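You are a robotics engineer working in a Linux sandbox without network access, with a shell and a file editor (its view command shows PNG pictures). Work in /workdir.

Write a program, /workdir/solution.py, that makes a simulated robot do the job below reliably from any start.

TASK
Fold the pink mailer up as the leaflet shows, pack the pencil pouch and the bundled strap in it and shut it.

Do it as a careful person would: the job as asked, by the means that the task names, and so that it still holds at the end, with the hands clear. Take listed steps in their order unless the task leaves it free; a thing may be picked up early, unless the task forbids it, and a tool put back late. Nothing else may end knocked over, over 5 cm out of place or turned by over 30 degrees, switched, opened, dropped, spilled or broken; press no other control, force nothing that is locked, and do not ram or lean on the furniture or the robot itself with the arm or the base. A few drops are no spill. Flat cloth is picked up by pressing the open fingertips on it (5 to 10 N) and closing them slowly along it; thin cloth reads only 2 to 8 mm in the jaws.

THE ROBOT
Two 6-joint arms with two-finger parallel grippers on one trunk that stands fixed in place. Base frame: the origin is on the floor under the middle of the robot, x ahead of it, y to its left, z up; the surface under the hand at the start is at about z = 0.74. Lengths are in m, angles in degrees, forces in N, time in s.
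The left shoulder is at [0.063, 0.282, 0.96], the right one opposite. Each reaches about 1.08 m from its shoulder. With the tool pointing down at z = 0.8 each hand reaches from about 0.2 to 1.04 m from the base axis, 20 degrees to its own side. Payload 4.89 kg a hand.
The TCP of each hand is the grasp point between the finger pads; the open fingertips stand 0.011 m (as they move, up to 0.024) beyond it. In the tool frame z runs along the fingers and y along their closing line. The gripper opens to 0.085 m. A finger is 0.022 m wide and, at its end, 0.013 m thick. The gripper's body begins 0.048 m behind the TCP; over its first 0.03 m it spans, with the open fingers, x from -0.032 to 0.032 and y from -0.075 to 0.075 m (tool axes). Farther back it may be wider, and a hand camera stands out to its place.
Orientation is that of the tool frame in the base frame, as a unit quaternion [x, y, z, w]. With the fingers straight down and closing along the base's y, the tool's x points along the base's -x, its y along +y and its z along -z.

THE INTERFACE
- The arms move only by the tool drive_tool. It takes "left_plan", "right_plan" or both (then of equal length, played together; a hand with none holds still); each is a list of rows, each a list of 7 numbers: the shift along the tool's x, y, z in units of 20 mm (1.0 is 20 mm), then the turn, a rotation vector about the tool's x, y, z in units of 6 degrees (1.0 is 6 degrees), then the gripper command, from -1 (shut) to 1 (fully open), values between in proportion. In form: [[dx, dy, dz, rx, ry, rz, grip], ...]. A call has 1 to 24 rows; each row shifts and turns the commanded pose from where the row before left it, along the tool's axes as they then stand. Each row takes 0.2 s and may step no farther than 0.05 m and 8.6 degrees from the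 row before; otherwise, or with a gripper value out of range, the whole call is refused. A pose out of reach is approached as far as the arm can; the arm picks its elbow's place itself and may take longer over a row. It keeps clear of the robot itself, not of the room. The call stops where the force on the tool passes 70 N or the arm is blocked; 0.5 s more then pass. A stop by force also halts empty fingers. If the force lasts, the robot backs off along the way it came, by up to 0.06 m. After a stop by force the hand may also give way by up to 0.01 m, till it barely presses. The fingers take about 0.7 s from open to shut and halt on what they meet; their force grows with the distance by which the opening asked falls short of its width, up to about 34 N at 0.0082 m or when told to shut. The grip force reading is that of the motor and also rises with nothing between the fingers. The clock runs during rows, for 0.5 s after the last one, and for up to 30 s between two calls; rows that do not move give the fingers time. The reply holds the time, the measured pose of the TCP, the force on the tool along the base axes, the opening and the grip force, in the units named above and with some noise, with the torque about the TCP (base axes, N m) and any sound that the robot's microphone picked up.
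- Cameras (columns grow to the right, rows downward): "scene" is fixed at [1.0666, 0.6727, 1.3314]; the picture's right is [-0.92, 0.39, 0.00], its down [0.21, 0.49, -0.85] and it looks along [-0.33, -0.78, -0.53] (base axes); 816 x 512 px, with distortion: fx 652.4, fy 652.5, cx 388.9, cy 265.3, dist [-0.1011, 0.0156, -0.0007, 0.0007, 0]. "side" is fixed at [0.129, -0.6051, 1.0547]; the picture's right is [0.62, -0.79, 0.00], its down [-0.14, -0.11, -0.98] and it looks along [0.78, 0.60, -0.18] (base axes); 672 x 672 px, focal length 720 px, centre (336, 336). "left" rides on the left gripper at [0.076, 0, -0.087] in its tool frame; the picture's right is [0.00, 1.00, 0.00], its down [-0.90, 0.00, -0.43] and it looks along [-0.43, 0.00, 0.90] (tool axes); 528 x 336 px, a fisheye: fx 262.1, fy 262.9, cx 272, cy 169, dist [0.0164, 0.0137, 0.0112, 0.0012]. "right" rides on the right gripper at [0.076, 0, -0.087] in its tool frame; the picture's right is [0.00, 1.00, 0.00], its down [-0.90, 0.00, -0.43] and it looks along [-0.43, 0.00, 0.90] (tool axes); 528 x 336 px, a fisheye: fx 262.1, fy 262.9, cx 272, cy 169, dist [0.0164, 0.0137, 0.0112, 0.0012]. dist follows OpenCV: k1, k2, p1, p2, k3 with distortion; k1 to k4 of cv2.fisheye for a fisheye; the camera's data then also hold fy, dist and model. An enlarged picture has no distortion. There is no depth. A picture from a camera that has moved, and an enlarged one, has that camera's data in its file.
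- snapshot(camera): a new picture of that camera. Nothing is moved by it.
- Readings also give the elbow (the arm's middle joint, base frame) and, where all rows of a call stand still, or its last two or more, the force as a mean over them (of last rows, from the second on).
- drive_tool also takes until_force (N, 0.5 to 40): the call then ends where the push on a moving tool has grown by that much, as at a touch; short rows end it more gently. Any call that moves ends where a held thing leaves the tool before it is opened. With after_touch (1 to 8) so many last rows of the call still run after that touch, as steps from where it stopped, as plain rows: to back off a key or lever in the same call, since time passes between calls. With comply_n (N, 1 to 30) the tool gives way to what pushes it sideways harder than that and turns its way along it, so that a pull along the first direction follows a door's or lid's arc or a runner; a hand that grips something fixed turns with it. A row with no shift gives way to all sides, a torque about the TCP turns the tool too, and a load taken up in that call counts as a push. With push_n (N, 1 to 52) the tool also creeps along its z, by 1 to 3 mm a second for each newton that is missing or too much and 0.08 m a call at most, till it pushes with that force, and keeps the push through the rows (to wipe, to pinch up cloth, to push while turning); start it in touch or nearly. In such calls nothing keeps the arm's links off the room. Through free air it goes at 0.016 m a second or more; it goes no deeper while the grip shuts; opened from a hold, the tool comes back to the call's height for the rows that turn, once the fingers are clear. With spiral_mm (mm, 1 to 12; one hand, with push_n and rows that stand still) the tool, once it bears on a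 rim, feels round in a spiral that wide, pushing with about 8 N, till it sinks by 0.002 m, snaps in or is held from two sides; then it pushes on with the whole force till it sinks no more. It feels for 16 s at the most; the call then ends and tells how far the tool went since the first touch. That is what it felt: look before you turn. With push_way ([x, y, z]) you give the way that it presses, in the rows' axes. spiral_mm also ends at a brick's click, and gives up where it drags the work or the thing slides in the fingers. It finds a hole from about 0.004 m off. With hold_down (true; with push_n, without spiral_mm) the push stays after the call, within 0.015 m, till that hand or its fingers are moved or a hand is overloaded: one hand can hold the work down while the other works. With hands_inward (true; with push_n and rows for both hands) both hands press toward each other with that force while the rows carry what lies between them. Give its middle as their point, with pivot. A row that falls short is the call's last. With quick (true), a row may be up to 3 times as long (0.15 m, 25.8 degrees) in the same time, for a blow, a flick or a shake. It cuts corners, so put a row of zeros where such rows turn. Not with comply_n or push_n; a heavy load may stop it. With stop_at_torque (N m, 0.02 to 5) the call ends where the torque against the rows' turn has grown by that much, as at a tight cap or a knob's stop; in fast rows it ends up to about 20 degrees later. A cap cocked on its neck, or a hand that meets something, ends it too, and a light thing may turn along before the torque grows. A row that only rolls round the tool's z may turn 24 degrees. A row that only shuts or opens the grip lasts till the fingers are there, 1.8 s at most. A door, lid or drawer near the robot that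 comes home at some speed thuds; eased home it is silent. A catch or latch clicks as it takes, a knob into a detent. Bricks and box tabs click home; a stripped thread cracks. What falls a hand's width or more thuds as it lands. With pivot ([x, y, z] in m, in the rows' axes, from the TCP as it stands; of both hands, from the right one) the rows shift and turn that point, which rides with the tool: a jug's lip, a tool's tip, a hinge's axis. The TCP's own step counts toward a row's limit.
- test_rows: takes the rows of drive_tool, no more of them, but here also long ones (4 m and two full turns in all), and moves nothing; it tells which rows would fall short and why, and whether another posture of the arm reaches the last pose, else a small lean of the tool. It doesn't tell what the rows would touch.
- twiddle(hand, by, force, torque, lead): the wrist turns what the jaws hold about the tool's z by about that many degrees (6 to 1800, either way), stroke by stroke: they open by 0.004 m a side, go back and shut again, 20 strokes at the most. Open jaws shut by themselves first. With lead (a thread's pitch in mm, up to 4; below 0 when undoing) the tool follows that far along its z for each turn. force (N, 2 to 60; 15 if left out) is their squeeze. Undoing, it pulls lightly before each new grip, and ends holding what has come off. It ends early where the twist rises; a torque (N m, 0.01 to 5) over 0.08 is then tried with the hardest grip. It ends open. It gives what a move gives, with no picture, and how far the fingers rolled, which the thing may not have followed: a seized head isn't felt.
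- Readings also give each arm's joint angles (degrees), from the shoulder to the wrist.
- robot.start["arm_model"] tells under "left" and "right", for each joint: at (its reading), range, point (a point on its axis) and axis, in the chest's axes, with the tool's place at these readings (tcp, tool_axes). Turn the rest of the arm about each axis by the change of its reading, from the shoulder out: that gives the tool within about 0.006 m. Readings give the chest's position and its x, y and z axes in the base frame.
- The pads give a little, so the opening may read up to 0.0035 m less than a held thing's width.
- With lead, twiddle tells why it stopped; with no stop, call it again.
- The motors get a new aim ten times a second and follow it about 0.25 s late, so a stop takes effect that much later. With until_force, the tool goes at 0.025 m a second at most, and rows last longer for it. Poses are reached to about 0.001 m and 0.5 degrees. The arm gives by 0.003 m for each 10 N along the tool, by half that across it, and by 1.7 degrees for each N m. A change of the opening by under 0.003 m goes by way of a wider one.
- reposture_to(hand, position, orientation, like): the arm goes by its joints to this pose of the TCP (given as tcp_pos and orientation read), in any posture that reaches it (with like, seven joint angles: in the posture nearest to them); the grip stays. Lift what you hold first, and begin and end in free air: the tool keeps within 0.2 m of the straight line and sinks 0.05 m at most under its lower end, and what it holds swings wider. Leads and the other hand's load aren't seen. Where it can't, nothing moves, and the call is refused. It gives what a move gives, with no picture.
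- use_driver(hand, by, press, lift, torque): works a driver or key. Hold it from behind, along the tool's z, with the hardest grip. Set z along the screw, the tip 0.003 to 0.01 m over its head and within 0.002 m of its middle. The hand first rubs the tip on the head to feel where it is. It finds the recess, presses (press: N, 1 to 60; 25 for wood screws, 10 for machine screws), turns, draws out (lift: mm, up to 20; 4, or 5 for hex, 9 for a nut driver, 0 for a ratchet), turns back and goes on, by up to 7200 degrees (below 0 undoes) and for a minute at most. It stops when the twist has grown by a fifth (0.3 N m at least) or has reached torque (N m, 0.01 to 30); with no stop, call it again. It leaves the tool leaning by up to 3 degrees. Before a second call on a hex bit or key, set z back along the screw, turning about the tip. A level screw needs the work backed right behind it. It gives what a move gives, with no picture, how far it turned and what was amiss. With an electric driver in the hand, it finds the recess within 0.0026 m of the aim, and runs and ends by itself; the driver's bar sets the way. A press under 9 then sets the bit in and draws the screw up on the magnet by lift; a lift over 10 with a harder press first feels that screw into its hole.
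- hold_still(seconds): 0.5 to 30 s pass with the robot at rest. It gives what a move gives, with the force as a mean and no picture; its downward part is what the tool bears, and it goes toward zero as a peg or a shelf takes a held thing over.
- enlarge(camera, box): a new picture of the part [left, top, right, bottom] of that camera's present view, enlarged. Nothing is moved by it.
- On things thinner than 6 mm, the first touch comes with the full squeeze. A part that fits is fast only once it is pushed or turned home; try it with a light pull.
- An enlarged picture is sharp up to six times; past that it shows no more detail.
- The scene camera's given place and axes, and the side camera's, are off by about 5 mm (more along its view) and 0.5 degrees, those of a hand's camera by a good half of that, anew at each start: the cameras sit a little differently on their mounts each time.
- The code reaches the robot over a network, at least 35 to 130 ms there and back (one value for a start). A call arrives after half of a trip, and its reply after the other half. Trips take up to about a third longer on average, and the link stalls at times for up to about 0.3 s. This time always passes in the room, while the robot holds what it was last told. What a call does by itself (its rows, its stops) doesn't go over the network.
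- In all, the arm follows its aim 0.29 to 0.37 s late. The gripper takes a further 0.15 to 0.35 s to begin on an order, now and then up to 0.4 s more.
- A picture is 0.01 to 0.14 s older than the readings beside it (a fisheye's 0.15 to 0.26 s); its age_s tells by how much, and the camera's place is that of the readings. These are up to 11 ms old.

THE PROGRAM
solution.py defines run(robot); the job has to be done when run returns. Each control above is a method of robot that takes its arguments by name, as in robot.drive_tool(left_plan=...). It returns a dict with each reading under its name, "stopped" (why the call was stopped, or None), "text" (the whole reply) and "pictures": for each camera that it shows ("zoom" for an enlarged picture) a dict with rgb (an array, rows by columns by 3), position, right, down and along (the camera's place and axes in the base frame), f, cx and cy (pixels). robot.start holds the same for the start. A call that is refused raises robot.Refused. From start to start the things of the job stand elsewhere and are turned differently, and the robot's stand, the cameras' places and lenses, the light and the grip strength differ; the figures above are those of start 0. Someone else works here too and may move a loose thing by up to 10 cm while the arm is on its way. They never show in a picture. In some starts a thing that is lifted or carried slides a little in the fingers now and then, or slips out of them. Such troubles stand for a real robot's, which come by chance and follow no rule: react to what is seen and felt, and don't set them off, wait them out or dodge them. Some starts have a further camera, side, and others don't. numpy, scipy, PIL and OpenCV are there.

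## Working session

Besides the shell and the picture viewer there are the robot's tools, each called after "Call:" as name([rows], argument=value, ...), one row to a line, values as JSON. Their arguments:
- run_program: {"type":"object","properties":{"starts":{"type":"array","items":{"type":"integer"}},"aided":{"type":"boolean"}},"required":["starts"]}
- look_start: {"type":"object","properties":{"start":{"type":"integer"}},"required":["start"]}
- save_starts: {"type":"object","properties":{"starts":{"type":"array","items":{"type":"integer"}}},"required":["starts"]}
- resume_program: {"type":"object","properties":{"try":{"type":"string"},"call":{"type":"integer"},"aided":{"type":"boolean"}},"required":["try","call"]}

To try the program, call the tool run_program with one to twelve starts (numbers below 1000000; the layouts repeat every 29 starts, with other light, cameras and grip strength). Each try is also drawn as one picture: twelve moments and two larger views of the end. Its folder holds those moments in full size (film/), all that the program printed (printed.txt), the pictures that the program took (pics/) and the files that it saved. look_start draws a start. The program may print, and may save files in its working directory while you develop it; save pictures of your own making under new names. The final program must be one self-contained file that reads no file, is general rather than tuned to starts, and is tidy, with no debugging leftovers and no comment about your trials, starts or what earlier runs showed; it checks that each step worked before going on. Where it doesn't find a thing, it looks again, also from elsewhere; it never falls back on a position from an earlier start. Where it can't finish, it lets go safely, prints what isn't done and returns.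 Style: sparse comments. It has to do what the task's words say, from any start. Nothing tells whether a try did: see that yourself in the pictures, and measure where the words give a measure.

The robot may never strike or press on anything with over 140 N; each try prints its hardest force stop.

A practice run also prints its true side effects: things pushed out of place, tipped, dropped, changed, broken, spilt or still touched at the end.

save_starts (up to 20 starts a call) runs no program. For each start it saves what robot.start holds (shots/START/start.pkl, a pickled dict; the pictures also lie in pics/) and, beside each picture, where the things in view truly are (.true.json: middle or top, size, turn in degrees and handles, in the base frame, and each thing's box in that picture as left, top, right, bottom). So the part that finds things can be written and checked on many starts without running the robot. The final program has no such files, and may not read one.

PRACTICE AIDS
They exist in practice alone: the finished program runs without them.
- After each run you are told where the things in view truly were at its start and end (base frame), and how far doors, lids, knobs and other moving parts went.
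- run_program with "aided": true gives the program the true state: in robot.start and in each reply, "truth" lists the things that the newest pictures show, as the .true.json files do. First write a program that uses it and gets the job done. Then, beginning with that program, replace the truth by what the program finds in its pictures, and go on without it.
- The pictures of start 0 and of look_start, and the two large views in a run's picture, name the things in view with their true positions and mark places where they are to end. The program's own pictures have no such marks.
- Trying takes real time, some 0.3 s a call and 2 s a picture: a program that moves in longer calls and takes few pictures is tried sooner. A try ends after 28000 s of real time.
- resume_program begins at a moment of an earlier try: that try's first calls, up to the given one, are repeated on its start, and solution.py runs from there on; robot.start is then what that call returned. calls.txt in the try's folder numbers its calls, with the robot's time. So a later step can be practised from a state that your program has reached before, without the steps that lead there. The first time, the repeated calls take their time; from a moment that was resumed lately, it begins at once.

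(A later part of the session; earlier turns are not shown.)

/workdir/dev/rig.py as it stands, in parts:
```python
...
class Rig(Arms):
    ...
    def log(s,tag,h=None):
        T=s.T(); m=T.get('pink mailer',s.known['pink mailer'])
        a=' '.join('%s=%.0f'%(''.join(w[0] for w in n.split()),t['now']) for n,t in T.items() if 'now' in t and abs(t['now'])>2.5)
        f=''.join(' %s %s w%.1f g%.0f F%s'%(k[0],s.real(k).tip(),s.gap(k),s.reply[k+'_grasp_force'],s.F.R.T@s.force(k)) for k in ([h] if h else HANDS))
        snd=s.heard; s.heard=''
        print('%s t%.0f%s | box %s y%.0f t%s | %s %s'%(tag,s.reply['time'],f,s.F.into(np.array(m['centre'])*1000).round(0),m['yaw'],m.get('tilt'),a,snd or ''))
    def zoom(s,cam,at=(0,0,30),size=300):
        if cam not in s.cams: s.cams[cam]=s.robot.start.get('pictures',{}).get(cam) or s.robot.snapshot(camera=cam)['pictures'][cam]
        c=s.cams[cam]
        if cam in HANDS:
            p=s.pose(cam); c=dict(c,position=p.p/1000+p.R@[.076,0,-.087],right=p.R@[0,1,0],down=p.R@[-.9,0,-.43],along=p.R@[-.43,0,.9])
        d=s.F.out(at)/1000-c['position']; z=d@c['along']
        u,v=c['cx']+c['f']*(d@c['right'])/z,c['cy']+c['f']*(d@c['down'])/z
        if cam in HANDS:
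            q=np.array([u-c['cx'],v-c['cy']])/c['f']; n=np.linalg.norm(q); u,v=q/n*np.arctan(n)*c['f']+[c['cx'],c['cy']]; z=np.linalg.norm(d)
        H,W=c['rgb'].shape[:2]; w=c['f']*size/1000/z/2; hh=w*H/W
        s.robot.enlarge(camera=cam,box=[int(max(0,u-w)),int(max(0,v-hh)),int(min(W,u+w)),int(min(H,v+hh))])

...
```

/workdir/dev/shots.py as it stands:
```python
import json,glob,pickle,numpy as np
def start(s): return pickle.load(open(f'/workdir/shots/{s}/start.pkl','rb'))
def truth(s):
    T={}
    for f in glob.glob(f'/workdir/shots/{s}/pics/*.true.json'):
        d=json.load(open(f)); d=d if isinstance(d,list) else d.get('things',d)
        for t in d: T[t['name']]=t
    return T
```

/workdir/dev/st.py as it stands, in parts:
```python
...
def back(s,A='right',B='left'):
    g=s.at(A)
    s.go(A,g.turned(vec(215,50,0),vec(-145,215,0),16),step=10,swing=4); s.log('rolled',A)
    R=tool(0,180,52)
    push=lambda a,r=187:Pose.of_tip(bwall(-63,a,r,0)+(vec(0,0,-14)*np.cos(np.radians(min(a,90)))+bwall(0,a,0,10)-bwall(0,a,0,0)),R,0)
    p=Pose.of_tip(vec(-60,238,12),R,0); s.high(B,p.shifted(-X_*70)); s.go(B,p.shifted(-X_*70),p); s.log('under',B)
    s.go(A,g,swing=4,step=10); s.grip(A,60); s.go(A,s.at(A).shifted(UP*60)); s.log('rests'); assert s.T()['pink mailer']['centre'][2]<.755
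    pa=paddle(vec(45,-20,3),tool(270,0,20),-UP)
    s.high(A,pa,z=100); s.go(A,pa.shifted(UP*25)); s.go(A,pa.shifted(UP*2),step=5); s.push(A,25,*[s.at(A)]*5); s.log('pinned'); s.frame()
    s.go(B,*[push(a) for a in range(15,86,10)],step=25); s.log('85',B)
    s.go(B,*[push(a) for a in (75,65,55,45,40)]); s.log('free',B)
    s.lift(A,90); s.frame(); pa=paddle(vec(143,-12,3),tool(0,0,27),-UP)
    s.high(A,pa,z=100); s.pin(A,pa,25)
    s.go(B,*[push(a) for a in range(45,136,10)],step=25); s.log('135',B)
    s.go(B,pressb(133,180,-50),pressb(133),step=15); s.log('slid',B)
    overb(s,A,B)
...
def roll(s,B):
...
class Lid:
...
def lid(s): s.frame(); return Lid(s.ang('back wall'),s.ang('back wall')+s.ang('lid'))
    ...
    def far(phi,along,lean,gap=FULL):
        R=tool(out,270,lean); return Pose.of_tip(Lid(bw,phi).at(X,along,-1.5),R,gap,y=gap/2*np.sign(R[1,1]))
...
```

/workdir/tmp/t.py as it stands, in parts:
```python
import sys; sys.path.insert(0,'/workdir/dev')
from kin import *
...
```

View /workdir/tmp/m.png

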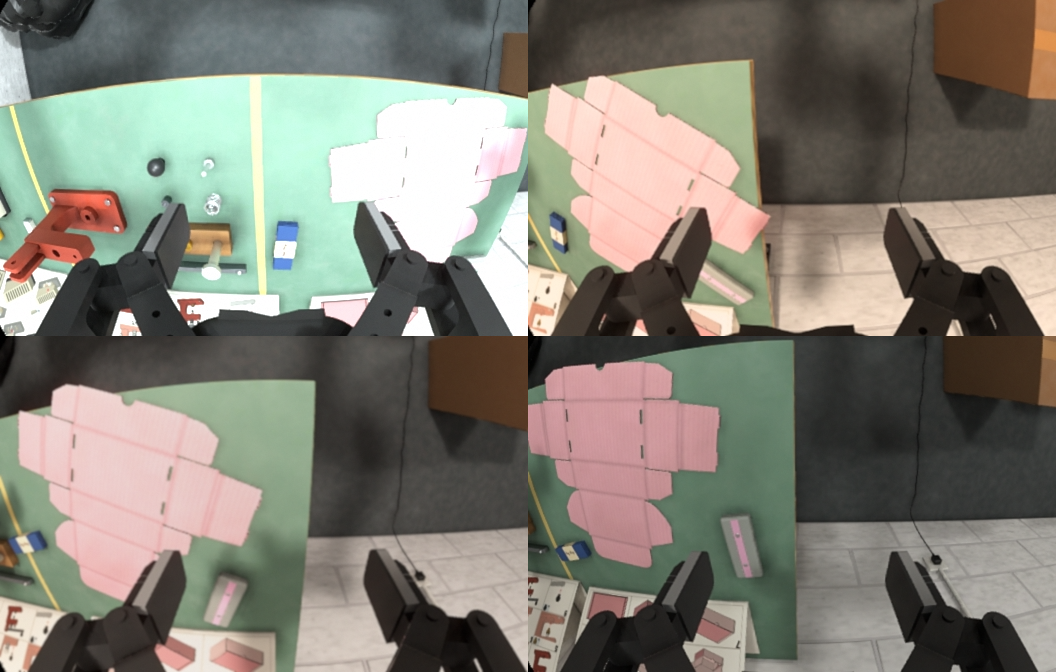

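```bash
cd /workdir; mkdir -p src; cat > src/1_geometry.py <<'E'
"""Folds the pink mailer, packs the pouch and the strap and shuts the lid.

Lengths are in mm, angles in degrees. The mailer's frame lies under the middle of its base:
X to the right as seen from the robot, Y toward the lid, Z up.
"""
import itertools

import cv2
import numpy as np
from scipy import ndimage
from scipy.spatial.transform import Rotation

SIDE = {'left': -1, 'right': 1}
OTHER = {'left': 'right', 'right': 'left'}
OUTWARD = {'left': 180, 'right': 0}
ACROSS, BACK, UP = np.eye(3)
BENCH = 740.0
FULL = 85.0
PAD = 6.5
CARD = 3.0


class Trouble(Exception):
    pass


def vec(*v):
    return np.array(v, float)


def unit(v):
    return v / np.linalg.norm(v, axis=-1, keepdims=True)


def turn(axis, degrees):
    return cv2.Rodrigues(unit(np.asarray(axis, float)) * np.radians(degrees))[0]


def heading(degrees):
    return vec(np.cos(np.radians(degrees)), np.sin(np.radians(degrees)), 0)


def grid(*axes):
    return np.stack(np.meshgrid(*axes, indexing='ij'), -1).reshape(-1, len(axes)).astype(float)


def tool(camera_to, lean_to=0, lean=0):
    """Fingers down, the hand camera toward one azimuth, the hand leaning toward another."""
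    return turn(heading(lean_to + 90), lean) @ turn(UP, camera_to - 180) @ np.diag([-1., 1, -1])


def from_side(hand, lean):
    """The hand leans to its own side, camera on top."""
    return tool(OUTWARD[hand] + 180, OUTWARD[hand], lean)


def from_front(lean):
    return tool(270, 270, lean)


def tip_reach(gap):
    """How far the fingertips stand beyond the TCP."""
    return np.sqrt(57 ** 2 - (gap / 2 - 6.2) ** 2) - 33


class Pose:
    """TCP place, tool axes and jaw opening."""

    def __init__(self, p, R, gap):
        self.p, self.R, self.gap = np.asarray(p, float), R, gap

    @classmethod
    def of_tip(cls, point, R, gap=0, x=0, y=0):
        return cls(point - R @ vec(x, y, tip_reach(gap)), R, gap)

    @classmethod
    def of_paddle(cls, point, R, toward):
        """The shut fingers, with the edge of their tip that leads that way at the point."""
        lead = np.clip(8 * R.T @ toward, -1, 1)
        return cls.of_tip(point, R, 0, 11 * lead[0], PAD * lead[1])

    @classmethod
    def of_finger(cls, point, R, gap, toward):
        """The open finger on that side, with the inner edge of its tip at the point."""
        return cls.of_tip(point, R, gap, 0, gap / 2 * np.sign(R[:, 1] @ toward))

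    def tip(self):
        return self.p + self.R[:, 2] * tip_reach(self.gap)

    def shifted(self, by):
        return Pose(self.p + by, self.R, self.gap)

    def back(self, by):
        return self.shifted(-by * self.R[:, 2])

    def raised(self, height):
        return self.shifted(UP * max(0, height - self.tip()[2]))

    def turned(self, point, axis, degrees):
        Q = turn(axis, degrees)
        return Pose(point + Q @ (self.p - point), Q @ self.R, self.gap)

    def jaws(self, gap):
        return Pose(self.p, self.R, gap)

    def loaded(self, force, torque):
        """The aim at which the yielding arm stands here under this load."""
        give = self.R @ (vec(.15, .15, .3) * (self.R.T @ force))
        twist = Rotation.from_rotvec(-np.radians(1.7) * np.asarray(torque)).as_matrix()
        return Pose(self.p - give, twist @ self.R, self.gap)


class Frame:
    """An upright frame in the base frame."""

    def __init__(self, x, y, yaw, z=BENCH):
        self.o, self.yaw, self.R = vec(x, y, z), yaw, turn(UP, yaw)

    def out(self, thing):
        if isinstance(thing, Pose):
            return Pose(self.out(thing.p), self.R @ thing.R, thing.gap)
        return self.o + thing @ self.R.T

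    def into(self, thing):
        if isinstance(thing, Pose):
            return Pose(self.into(thing.p), self.R.T @ thing.R, thing.gap)
        return (thing - self.o) @ self.R

    def apart(self, other):
        """How far a point 100 mm from the origin may lie from its place in the other frame."""
        return np.linalg.norm((self.o - other.o)[:2]) + 100 * np.linalg.norm(self.R[:, 0] - other.R[:, 0])


def placed(points, places, z):
    """The points in the base frame for each of the places (x, y, yaw)."""
    spin = np.exp(1j * np.radians(places[:, 2:]))
    flat = (points[:, 0] + 1j * points[:, 1]) * spin + places[:, :1] + 1j * places[:, 1:2]
    return np.stack([flat.real, flat.imag, np.broadcast_to(z + points[:, 2], flat.shape)], -1)


class Panel:
    """A panel of the flat blank. It extends one way from its crease, which lies so far that way from the origin."""

    def __init__(self, parent, way, crease, corners):
        self.parent, self.way = parent, way
        self.pivot, self.axis = crease * way + UP * CARD / 2, np.cross(way, UP)
        corners = np.array([(x, y, CARD / 2) for x, y in corners])
        following = np.roll(corners, -1, 0)
        sense = np.sign(np.cross(corners, following)[:, 2].sum())
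        rim, along = [], []
        for a, b in zip(corners, following):
            n = int(np.linalg.norm(b - a) / 6) + 1
            rim += [a + (b - a) * (i + .5) / n for i in range(n)]
            along += [sense * unit(b - a)] * n
        self.rim, self.along = np.array(rim), np.array(along)
        self.outward = np.cross(self.along, UP)


def blank():
    def both(*half):
        return list(half) + [(-x, y) for x, y in reversed(half)]

    def flip(corners, kx, ky=1):
        return [(kx * x, ky * y) for x, y in corners]

    panels = {
        'base': Panel(None, BACK, 0, both((90.8, -54), (90.8, 54))),
        'front': Panel('base', -BACK, 54, both((4, -103), (9, -107), (10.5, -112.8), (87.5, -112.8), (87.5, -54))),
        'back': Panel('base', BACK, 54, both((87.5, 54), (87.5, 113.6))),
        'lid': Panel('back', BACK, 113.6, both((79.3, 113.6), (79.3, 217.6))),
        'tuck': Panel('lid', BACK, 217.6, both((74.5, 217.6), (74.5, 250), (72, 260), (64.5, 267.5), (54.5, 270)))}
    ear = [(87.5, 56), (131, 56), (136, 60), (136, 94), (112, 109), (87.5, 111)]
    wing = [(79.3, 115.5), (94, 120), (110, 133), (122, 148), (128.5, 160), (128.5, 192.5), (79.3, 210)]
    for hand, k in SIDE.items():
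        for name, parent, crease, corners in (
                ('front ear', 'front', 87.5, flip(ear, 1, -1)),
                ('back ear', 'back', 87.5, ear),
                ('wing', 'lid', 79.3, wing),
                ('outer', 'base', 90.8, [(90.8, -55), (149.8, -55), (149.8, 55), (90.8, 55)]),
                ('top', hand + ' outer', 149.8, [(149.8, -51.3), (156.7, -51.3), (156.7, 51.3), (149.8, 51.3)]),
                ('inner', hand + ' top', 156.7, [(156.7, -51.3), (215.2, -48), (215.2, 48), (156.7, 51.3)])):
            panels[hand + ' ' + name] = Panel(parent, k * ACROSS, crease, flip(corners, k))
    return panels


PANELS = blank()
OWNER = np.concatenate([[name] * len(panel.rim) for name, panel in PANELS.items()])


class Mailer:
    """Where the mailer stands and how far each crease is folded."""

    def __init__(self, frame, angles=None):
        self.frame, self.angle = frame, dict(angles or dict.fromkeys(PANELS, 0.))

    def folded(self, angles):
        return Mailer(self.frame, {**self.angle, **angles})

    def motion(self, name):
        """The turn and shift that take a panel from the flat blank to where it is."""
        panel = PANELS[name]
        if panel.parent is None:
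            return np.eye(3), np.zeros(3)
        R, shift = self.motion(panel.parent)
        Q = turn(panel.axis, self.angle[name])
        return R @ Q, shift + R @ (panel.pivot - Q @ panel.pivot)

    def point(self, name, out, aside, above=-CARD / 2):
        """A point so far out from a panel's crease, by default on the outer face; aside is its X or Y when flat."""
        panel = PANELS[name]
        R, shift = self.motion(name)
        return shift + R @ (panel.pivot + out * panel.way + aside * np.abs(panel.axis) + above * UP)

    def pushing(self, name, angle, out, aside, R):
        """The shut fingers on the outer face of a panel that is folded so far."""
        bent = self.folded({name: angle})
        return Pose.of_paddle(bent.point(name, out, aside), R, bent.motion(name)[0] @ UP)

    def rim(self):
        """Points round every panel, with the directions along the rim and away from the panel."""
        parts = []
        for name, panel in PANELS.items():
            R, shift = self.motion(name)
            parts.append(np.stack([panel.rim @ R.T + shift, panel.along @ R.T, panel.outward @ R.T]))
        return np.concatenate(parts, 1)
E
cat > src/3_vision.py <<'E'


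class Picture:
    """A picture of a hand camera. The mount is that camera's error: a shift and a turn in its own axes."""

    def __init__(self, data, mount):
        self.data, self.mount = data, mount
        self.place, self.axes = 1000 * vec(*data['position']), np.array([data[k] for k in ('right', 'down', 'along')])
        red, green, blue = cv2.split(cv2.GaussianBlur(data['rgb'].astype(np.float32), (0, 0), .7) + 5)
        self.light, self.redness = np.maximum(red, green), red - green
        self.colour = np.dstack([np.log(red / green).clip(-.35, .3), np.log(blue / green).clip(-.45, .45)])
        self.lit = np.maximum(self.light, blue) > .42 * np.percentile(self.light, 85)
        self.card = self.lit & (self.colour[..., 1] > -.17) & (red < 2 * green) & ((red > 1.04 * green) | (red > 250))
        self.colour[self.lit & ~self.card, 0] = self.colour[self.lit & ~self.card, 0].clip(None, .04)

    def project(self, points, mount=None):
        mount, data = self.mount if mount is None else mount, self.data
        d = ((points - self.place) @ self.axes.T - mount[:3]) @ cv2.Rodrigues(np.radians(mount[3:]))[0]
        radius = np.hypot(d[..., 0], d[..., 1]) + 1e-9
        angle = np.arctan2(radius, d[..., 2]).clip(None, 1.5)
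        scale = angle * np.polyval([*data['dist'][::-1], 1], angle ** 2) / radius
        return d[..., :2] * scale[..., None] * (data['f'], data['fy']) + (data['cx'], data['cy'])

    @staticmethod
    def read(image, pixels):
        """The image at the nearest pixels; zero outside it."""
        u, v = np.moveaxis(np.rint(pixels).astype(int), -1, 0)
        inside = (u >= 0) & (u < image.shape[1]) & (v >= 0) & (v < image.shape[0])
        values = image[v * inside, u * inside]
        values[~inside] = 0
        return values

    def match(self, points, colours, places, z):
        """For each place, how well the picture's colours at the points go with the given ones."""
        scores = []
        for some in np.array_split(places, len(places) * len(points) // 300000 + 1):
            pixels = self.project(placed(points, some, z))
            weight = self.read(self.lit, pixels)[..., None]
            count = weight.sum(1, keepdims=True) + 1e-6
            seen, wanted = (weight * (c - (weight * c).sum(1, keepdims=True) / count)
                            for c in (self.read(self.colour, pixels), colours))
            noise = .04 ** 2 * len(points)
            scores.append((seen * wanted).sum((1, 2)) / np.sqrt(((seen ** 2).sum((1, 2)) + noise) * spread(colours)))
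        return np.concatenate(scores)

    def shape(self, pixels):
        """The mask of the mailer whose rim falls on these pixels."""
        mask = np.zeros(self.lit.shape, np.uint8)
        for name in PANELS:
            cv2.fillPoly(mask, [np.rint(16 * pixels[OWNER == name]).astype(np.int32)], 1, shift=4)
        return mask > 0

    def likeness(self, mailer):
        mask = self.shape(self.project(mailer.frame.out(mailer.rim()[0])))
        return np.corrcoef(np.r_[mask[self.lit], 0, 1], np.r_[self.colour[self.lit, 0], 0, 0])[0, 1]

    def outline(self, mailer):
        """The rim points on the mailer's silhouette: their numbers, pixels and outward normals."""
        points, along, outward = mailer.rim()
        face, sight = np.cross(outward, along), unit(mailer.frame.into(self.place) - points)
        facing = np.sum(face * sight, 1)
        far_side = np.sum(outward * sight, 1) < 0
        middle, ahead, beyond, edge = (self.project(mailer.frame.out(points + d)) for d in (
            0, along, outward, face * (CARD / 2 * np.sign(facing) * far_side)[:, None]))
        normal = unit((ahead - middle)[:, ::-1] * (1, -1) + 1e-9)
        normal *= np.sign(np.sum(normal * (beyond - middle), 1))[:, None]
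        mask = self.shape(middle)
        keep = (np.abs(facing) > .2) & self.read(mask, middle - 4 * normal) & self.read(self.lit, middle - 4 * normal)
        for by in (2.5, 5):
            keep &= ~self.read(mask, middle + by * normal) & self.read(np.ones_like(mask), middle + by * normal)
        return np.flatnonzero(keep), edge[keep], normal[keep]

    def edges(self, pixels, normal, reach):
        """How far along each normal the card ends, and whether it does within the reach."""
        steps = np.arange(-reach - 3, reach + 3.1, .5)
        line = pixels[:, None] + steps[:, None] * normal[:, None]
        profile = ndimage.map_coordinates(self.redness, [line[..., 1], line[..., 0]], order=1, mode='nearest')
        drop = -ndimage.gaussian_filter1d(profile, 2, order=1) * self.read(self.card, line - 3 * normal[:, None])
        best = np.argmax((drop / (1 + .5 * (steps / reach) ** 2))[:, 6:-6], 1) + 6
        before, peak, after = (drop[np.arange(len(best)), best + i] for i in (-1, 0, 1))
        found = (peak > 1.5) & (peak >= before) & (peak >= after)
        return steps[best] + .25 * (after - before) / (2 * peak - before - after).clip(1e-6) * found, found


def spread(colours):
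    return np.sum((colours - colours.mean(0)) ** 2)


MAT, PINK, GREY, BLUE, TAN, STRIPE = np.array([(-.22, -.15), (.22, .03), (0, -.05), (-.33, .4), (.03, -.17), (.24, .13)])


def search(pictures, points, colours, middle, reach, step, z):
    """The best place (x, y, yaw) for a pattern of coloured points, and its score."""
    step = np.array(step, float)
    places = middle + grid(*(s * np.arange(-(r // s), r // s + 1) for r, s in zip(reach, step)))
    for _ in range(4):
        scores = np.max([picture.match(points, colours, places, z) for picture in pictures], 0)
        best, step = places[np.argsort(-scores)[:8]], step / 2
        places = np.unique((best[:, None] + grid(*[range(-2, 3)] * 3) * step).reshape(-1, 3), axis=0)
    return best[0], scores.max()


def locate(mailer, pictures, middle, reach):
    """The mailer, folded as it is, at the place where its silhouette fits best."""
    points, _, outward = mailer.rim()
    keep = np.unique(np.concatenate([picture.outline(mailer)[0] for picture in pictures]))
    if not any(mailer.angle.values()) or len(keep) < 40:
        inside = np.linalg.norm((points + 12 * outward)[:, None] - points, axis=2).min(1) < 8
        keep = np.flatnonzero(~inside)
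    keep = keep[::len(keep) // 60 + 1]
    pattern = np.vstack([points[keep] - 13 * outward[keep], points[keep] + 13 * outward[keep]])
    colours = np.repeat([PINK, MAT], len(keep), 0)
    place, _ = search(pictures, pattern, colours, middle, reach, (18, 18, 8), mailer.frame.o[2])
    return Mailer(Frame(*place, mailer.frame.o[2]), mailer.angle)


def fit(mailer, pictures, doubt, mounts=()):
    """Lays the silhouette on the card's edges. Doubt tells by how much each crease's angle may be off.

    Returns the mailer and, for the worst picture, the share of the silhouette that fits. Given mounts are adjusted.
    """
    names, frame = list(doubt), mailer.frame
    prior = np.r_[frame.o[:2], frame.yaw, [mailer.angle[name] for name in names], np.zeros(6 * len(mounts))]
    sigma = np.r_[20, 20, 10, list(doubt.values()), ([2] * 3 + [.3] * 3) * len(mounts)]

    def build(values):
        for mount, error in zip(mounts, values[3 + len(names):].reshape(-1, 6)):
            mount[:] = error
        return Mailer(Frame(*values[:3], frame.o[2]), {**mailer.angle, **dict(zip(names, values[3:]))})

    def depths(values, outlines):
        model = build(values)
        points = model.frame.out(model.rim()[0])
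        return np.concatenate([np.sum(picture.project(points[keep]) * normal, 1)
                               for picture, (keep, _, normal) in zip(pictures, outlines)])

    values = prior.copy()
    for reach in (14, 12, 9, 6, 4, 3, 2):
        model = build(values)
        outlines = [picture.outline(model) for picture in pictures]
        edges = [picture.edges(pixels, normal, reach) for picture, (_, pixels, normal) in zip(pictures, outlines)]
        miss, found = (np.concatenate(part) for part in zip(*edges))
        here = depths(values, outlines)
        J = np.transpose([depths(values + change, outlines) - here for change in .1 * np.eye(len(values))]) / .1
        change = np.zeros(len(values))
        for scale in np.array([1, .5, .3, .3, .3]) * reach:
            weighted = J.T * found / (1 + ((miss - J @ change) / scale) ** 2) ** 2
            change = np.linalg.solve(weighted @ J + np.diag(sigma ** -2.), weighted @ miss + (prior - values) / sigma ** 2)
        values = values + change
    return build(values), min(np.sum(found & (np.abs(miss) < 1.5)) / max(len(miss), 40) for miss, found in edges)
E
cat > dev/v1.py <<'E'
import sys,time; sys.path.insert(0,'/workdir/dev')
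from shots import *
exec(open('/workdir/src/1_geometry.py').read()+open('/workdir/src/3_vision.py').read())
np.set_printoptions(precision=1,suppress=True,linewidth=200)
def true_frame(T):
    m=T['pink mailer']; a=m['yaw']
    try: d=np.array(T['pink mailer right outer wall']['pivot'])-T['pink mailer left outer wall']['pivot']; a=np.degrees(np.arctan2(d[1],d[0]))
    except KeyError: pass
    return Frame(m['centre'][0]*1000,m['centre'][1]*1000,a)
if __name__=='__main__':
  res={}
  for s in range(20):
    S,T=start(s),truth(s); F=true_frame(T)
    for h in SIDE:
        p=Picture(S['pictures'][h],np.zeros(6)); n=len(p.outline(Mailer(F))[0])
        if n<90: continue
        t=time.time(); m=locate(Mailer(Frame(0,0,0)),[p],vec(680,0,-90),(200,280,176)); t1=time.time()-t
        e0=np.r_[F.into(m.frame.o)[:2],m.frame.yaw-F.yaw]
        m,q=fit(m,[p],{},[p.mount])
        print(s,h[0],n,e0,np.r_[F.into(m.frame.o)[:2],m.frame.yaw-F.yaw],'q%.2f like %.2f'%(q,p.likeness(m)),p.mount,'%.1fs %.1fs'%(t1,time.time()-t-t1))
        k,px,nr=p.outline(m); d,f=p.edges(px,nr,4); pts,_,o=m.rim(); sc=np.sum((p.project(m.frame.out(pts[k]+o[k]))-p.project(m.frame.out(pts[k])))*nr,1)
        for i,v in zip(k[f],(d/sc)[f]): res.setdefault(i,[]).append(v)
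  pickle.dump(res,open('/workdir/tmp/res.pkl','wb'))
E
python dev/v1.py
```

```text
0 l 265 [-5.2 -6.  -0.7] [-4.6 -1.6 -0.4] q0.82 like 0.77 [ 0.   0.2 -0.6 -0.2  0.1  0.1] 2.5s 0.3s
0 r 238 [ 4.1 -5.9 -1.7] [ 5.7 -2.6 -0. ] q0.66 like 0.68 [ 0.  -0.2  0.3 -0.1 -0.1 -0.1] 2.6s 0.3s
1 l 235 [ 4.1  0.5 -1. ] [-0.5  4.4  0.5] q0.67 like 0.71 [-0.1 -0.7  1.4  0.2  0.3  0.1] 2.1s 0.3s
1 r 279 [-3.9 -1.  -2. ] [-0.6 -2.6 -0. ] q0.62 like 0.80 [ 0.  -0.3  0.7 -0.1 -0.  -0. ] 2.8s 0.3s
2 l 270 [-3.8  1.5  0.5] [-1.3  2.2  0.2] q0.78 like 0.79 [ 0.  -0.4  0.8  0.   0.1  0. ] 3.0s 0.3s
2 r 259 [ -1.4 -14.1   0.5] [ 3.7 -6.3 -0. ] q0.63 like 0.73 [ 0.1  0.  -0.2 -0.1 -0.  -0. ] 2.5s 0.3s
3 l 231 [-2.1 -6.1 -1.5] [-4.1 -0.8  0.1] q0.56 like 0.51 [-0.   0.  -0.2 -0.2  0.   0. ] 2.6s 0.3s
3 r 250 [-4.7 -1.8 -2.5] [ 5.8 -5.2 -0.3] q0.62 like 0.39 [ 0.1 -1.   2.1  0.2 -0.3 -0.2] 2.7s 0.2s
4 l 255 [-3.  -7.6  0. ] [-1.8  1.1  0.6] q0.62 like 0.69 [ 0.   0.8 -1.9 -0.1  0.   0. ] 2.4s 0.4s
4 r 216 [-2.5  5.8 -1. ] [ 4.4 -1.1  0.4] q0.64 like 0.56 [ 0.1 -0.6  1.5  0.3 -0.3 -0.1] 2.4s 0.2s
5 l 214 [ 9.2 -0.7  0. ] [-2.3 -7.3  0.1] q0.74 like 0.63 [-0.1 -0.2  0.5  0.2  0.2  0.1] 2.7s 0.3s
5 r 249 [-4.5 -4.5  1. ] [ 2.9 -1.7  0.4] q0.68 like 0.74 [ 0.1  0.1 -0.4  0.  -0.1 -0. ] 2.4s 0.3s
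6 l 252 [ -2.6 -12.7  -1. ] [-0.9 -1.9 -0.5] q0.64 like 0.73 [ 0.   1.2 -2.7 -0.4 -0.2 -0.1] 2.8s 0.3s
6 r 260 [-0.8 -2.8 -1. ] [ 2.5  0.6 -0.2] q0.68 like 0.68 [ 0.   0.  -0.1 -0.2 -0.1 -0.1] 2.3s 0.3s
7 l 229 [ 9.5  6.5 -2.1] [ 2.2 -2.3 -0.5] q0.66 like 0.62 [-0.1 -1.   2.2  0.1  0.3  0.2] 2.1s 0.2s
7 r 264 [-5.5  4.8 -0.1] [ 8.5  2.4 -0.1] q0.63 like 0.33 [ 0.1 -1.2  2.7  0.5 -0.2 -0.1] 2.3s 0.3s
8 l 254 [-4.3 -4.  -1. ] [-5.6 -6.   0.1] q0.68 like 0.66 [-0.  -1.2  2.5  0.1  0.2  0.1] 2.0s 0.3s
8 r 221 [ 7.4 -0.9 -1. ] [ 1.7 -3.9  0.6] q0.57 like 0.44 [-0.1  0.9 -1.8 -0.1  0.2  0.1] 1.9s 0.3s
9 l 246 [-2.  -6.8  0. ] [-3.1 -0.2  0.3] q0.64 like 0.78 [-0.   0.  -0.2 -0.2  0.1  0.1] 2.2s 0.2s
9 r 268 [ 4.7 -9.   1. ] [ 1.4 -1.5  0.6] q0.62 like 0.73 [-0.   0.5 -1.2 -0.1  0.1  0. ] 2.2s 0.3s
10 l 258 [-3.8 -4.7 -0.8] [-1.   1.2  0.3] q0.68 like 0.62 [-0.  -0.4  0.8  0.2 -0.  -0. ] 2.2s 0.2s
10 r 248 [-10.1  -7.1  -1.8] [-3.6 -6.7  0.3] q0.66 like 0.80 [ 0.  -1.5  3.   0.  -0.2 -0.1] 2.4s 0.3s
11 l 262 [-4.7 -3.5  1.4] [-1.  -6.3  0.1] q0.67 like 0.79 [ 0.  -1.1  2.5  0.1  0.3  0.1] 1.7s 0.3s
11 r 268 [-7.5  2.6 -1.6] [ 4.6 -6.3  0.3] q0.67 like 0.75 [ 0.1 -1.6  3.6  0.3 -0.4 -0.2] 2.6s 0.3s
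12 l 249 [-3.9 -8.5 -0.7] [-2.8 -3.1  0.1] q0.63 like 0.74 [ 0.   0.1 -0.2 -0.1  0.1  0. ] 2.6s 0.3s
12 r 241 [ 3.2 -8.2 -1.7] [ 0.5 -3.6 -0. ] q0.66 like 0.70 [-0.   0.4 -0.9 -0.1 -0.1 -0. ] 2.9s 0.4s
13 l 265 [ 4.4  9.1 -1.7] [-5.1 -3.9 -0.1] q0.44 like 0.67 [-0.1 -2.   4.4  0.4  0.6  0.3] 2.3s 0.2s
13 r 255 [ 0.4  0.4 -2.7] [11.6 -3.8  0.3] q0.54 like 0.44 [ 0.1 -0.8  2.  -0.1 -0.4 -0.2] 2.6s 0.3s
14 l 266 [-7.3 -2.9  1. ] [-3.6  1.8 -0. ] q0.62 like 0.62 [ 0.   0.5 -1.1  0.2 -0.1 -0.1] 2.3s 0.3s
14 r 245 [-5.4 -4.1  1. ] [ 1.4 -1.6 -0.1] q0.68 like 0.85 [ 0.  -0.2  0.2 -0.1 -0.2 -0.1] 2.4s 0.3s
15 l 249 [ 5.3 -2.2 -1.4] [ 3.2 -4.1 -0.4] q0.66 like 0.74 [-0.  -0.3  0.7  0.1  0.1  0. ] 2.2s 0.3s
15 r 269 [-1.8 -1.8  0.6] [4.1 0.3 0. ] q0.78 like 0.75 [ 0.1 -0.1  0.3 -0.1 -0.  -0. ] 2.6s 0.3s
16 l 276 [ 0.5 -1.2 -3. ] [-2.5  1.9 -0.1] q0.55 like 0.47 [-0.  -0.7  1.5  0.4  0.2  0.1] 2.5s 0.3s
16 r 208 [-1.1  5.4 -2. ] [-1.   1.9 -0.3] q0.66 like 0.77 [ 0.  -0.7  1.5  0.  -0.2 -0.1] 2.6s 0.3s
17 l 251 [-2.3  0.6 -2. ] [-2.9 -5.3 -0.5] q0.68 like 0.60 [-0.  -0.6  1.3  0.1  0.2  0.1] 2.0s 0.2s
17 r 258 [-1.6 -8.7 -2. ] [ 5.3 -7.7 -0.5] q0.73 like 0.69 [ 0.1 -1.   2.2  0.1 -0.2 -0.1] 2.4s 0.3s
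18 l 259 [ 2.9 -4.8 -2.4] [ 3.9 -0.5 -0.4] q0.72 like 0.70 [ 0.   0.  -0.2 -0.1 -0.1 -0. ] 2.5s 0.3s
18 r 274 [-2.8 -2.   0.6] [ 7.3 -1.6  0. ] q0.69 like 0.74 [ 0.1 -1.2  2.5  0.2 -0.3 -0.1] 2.8s 0.3s
19 l 252 [ 6.  -7.7 -0.4] [-1.8 -3.3 -0.1] q0.55 like 0.37 [-0.1 -0.6  1.2 -0.   0.3  0.1] 2.5s 0.2s
19 r 262 [-0.9  3.  -2.4] [ 7.3 -8.7 -0.1] q0.41 like 0.24 [ 0.1 -1.7  3.7  0.6 -0.5 -0.2] 1.7s 0.2s
```

```bash
cd /workdir && ls -la . src dev && wc -l src/* dev/*.py
```

```text
.:
total 76
drwxr-xr-x  9 agent agent  4096 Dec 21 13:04 .
drwxr-xr-x 22 root  root   4096 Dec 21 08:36 ..
drwxr-xr-x  2 agent agent  4096 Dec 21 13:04 dev
drwxr-xr-x  2 agent agent  4096 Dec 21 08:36 pics
drwxr-xr-x 58 agent agent  4096 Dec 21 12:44 runs
drwxr-xr-x 22 agent agent  4096 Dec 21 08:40 shots
-rw-r--r--  1 agent agent 25994 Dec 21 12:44 solution.py
drwxr-xr-x  2 agent agent  4096 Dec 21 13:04 src
drwxr-xr-x  3 agent agent  4096 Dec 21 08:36 start0
drwxr-xr-x  2 agent agent  4096 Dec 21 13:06 tmp

dev:
total 96
drwxr-xr-x 2 agent agent  4096 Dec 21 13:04 .
drwxr-xr-x 9 agent agent  4096 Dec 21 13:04 ..
-rw-r--r-- 1 agent agent  9113 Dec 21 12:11 core.py
-rw-r--r-- 1 agent agent  1160 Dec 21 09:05 e1.py
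-rw-r--r-- 1 agent agent   480 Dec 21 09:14 e2.py
-rw-r--r-- 1 agent agent  6653 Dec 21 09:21 kin.py
-rw-r--r-- 1 agent agent   657 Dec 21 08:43 lib0.py
-rw-r--r-- 1 agent agent  4076 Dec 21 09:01 lib1.py
-rw-r--r-- 1 agent agent  1095 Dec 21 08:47 mont.py
-rw-r--r-- 1 agent agent   948 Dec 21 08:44 ortho.py
-rw-r--r-- 1 agent agent   173 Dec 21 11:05 p.sh
-rw-r--r-- 1 agent agent  5730 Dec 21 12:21 rig.py
-rw-r--r-- 1 agent agent   327 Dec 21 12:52 shots.py
-rw-r--r-- 1 agent agent 11044 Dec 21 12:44 st.py
-rw-r--r-- 1 agent agent  1358 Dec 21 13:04 v1.py
-rw-r--r-- 1 agent agent  1340 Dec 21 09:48 x1.py
-rw-r--r-- 1 agent agent    95 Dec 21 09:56 x2.py
-rw-r--r-- 1 agent agent   107 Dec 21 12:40 x3.py

src:
total 32
drwxr-xr-x 2 agent agent 4096 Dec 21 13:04 .
drwxr-xr-x 9 agent agent 4096 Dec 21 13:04 ..
-rw-r--r-- 1 agent agent 8462 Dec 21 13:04 1_geometry.py
-rw-r--r-- 1 agent agent 8557 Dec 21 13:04 3_vision.py
  225 src/1_geometry.py
  150 src/3_vision.py
  224 dev/core.py
   21 dev/e1.py
   10 dev/e2.py
  114 dev/kin.py
   14 dev/lib0.py
   76 dev/lib1.py
   17 dev/mont.py
   20 dev/ortho.py
   68 dev/rig.py
    8 dev/shots.py
  170 dev/st.py
   23 dev/v1.py
   21 dev/x1.py
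    3 dev/x2.py
    4 dev/x3.py
 1168 total
```

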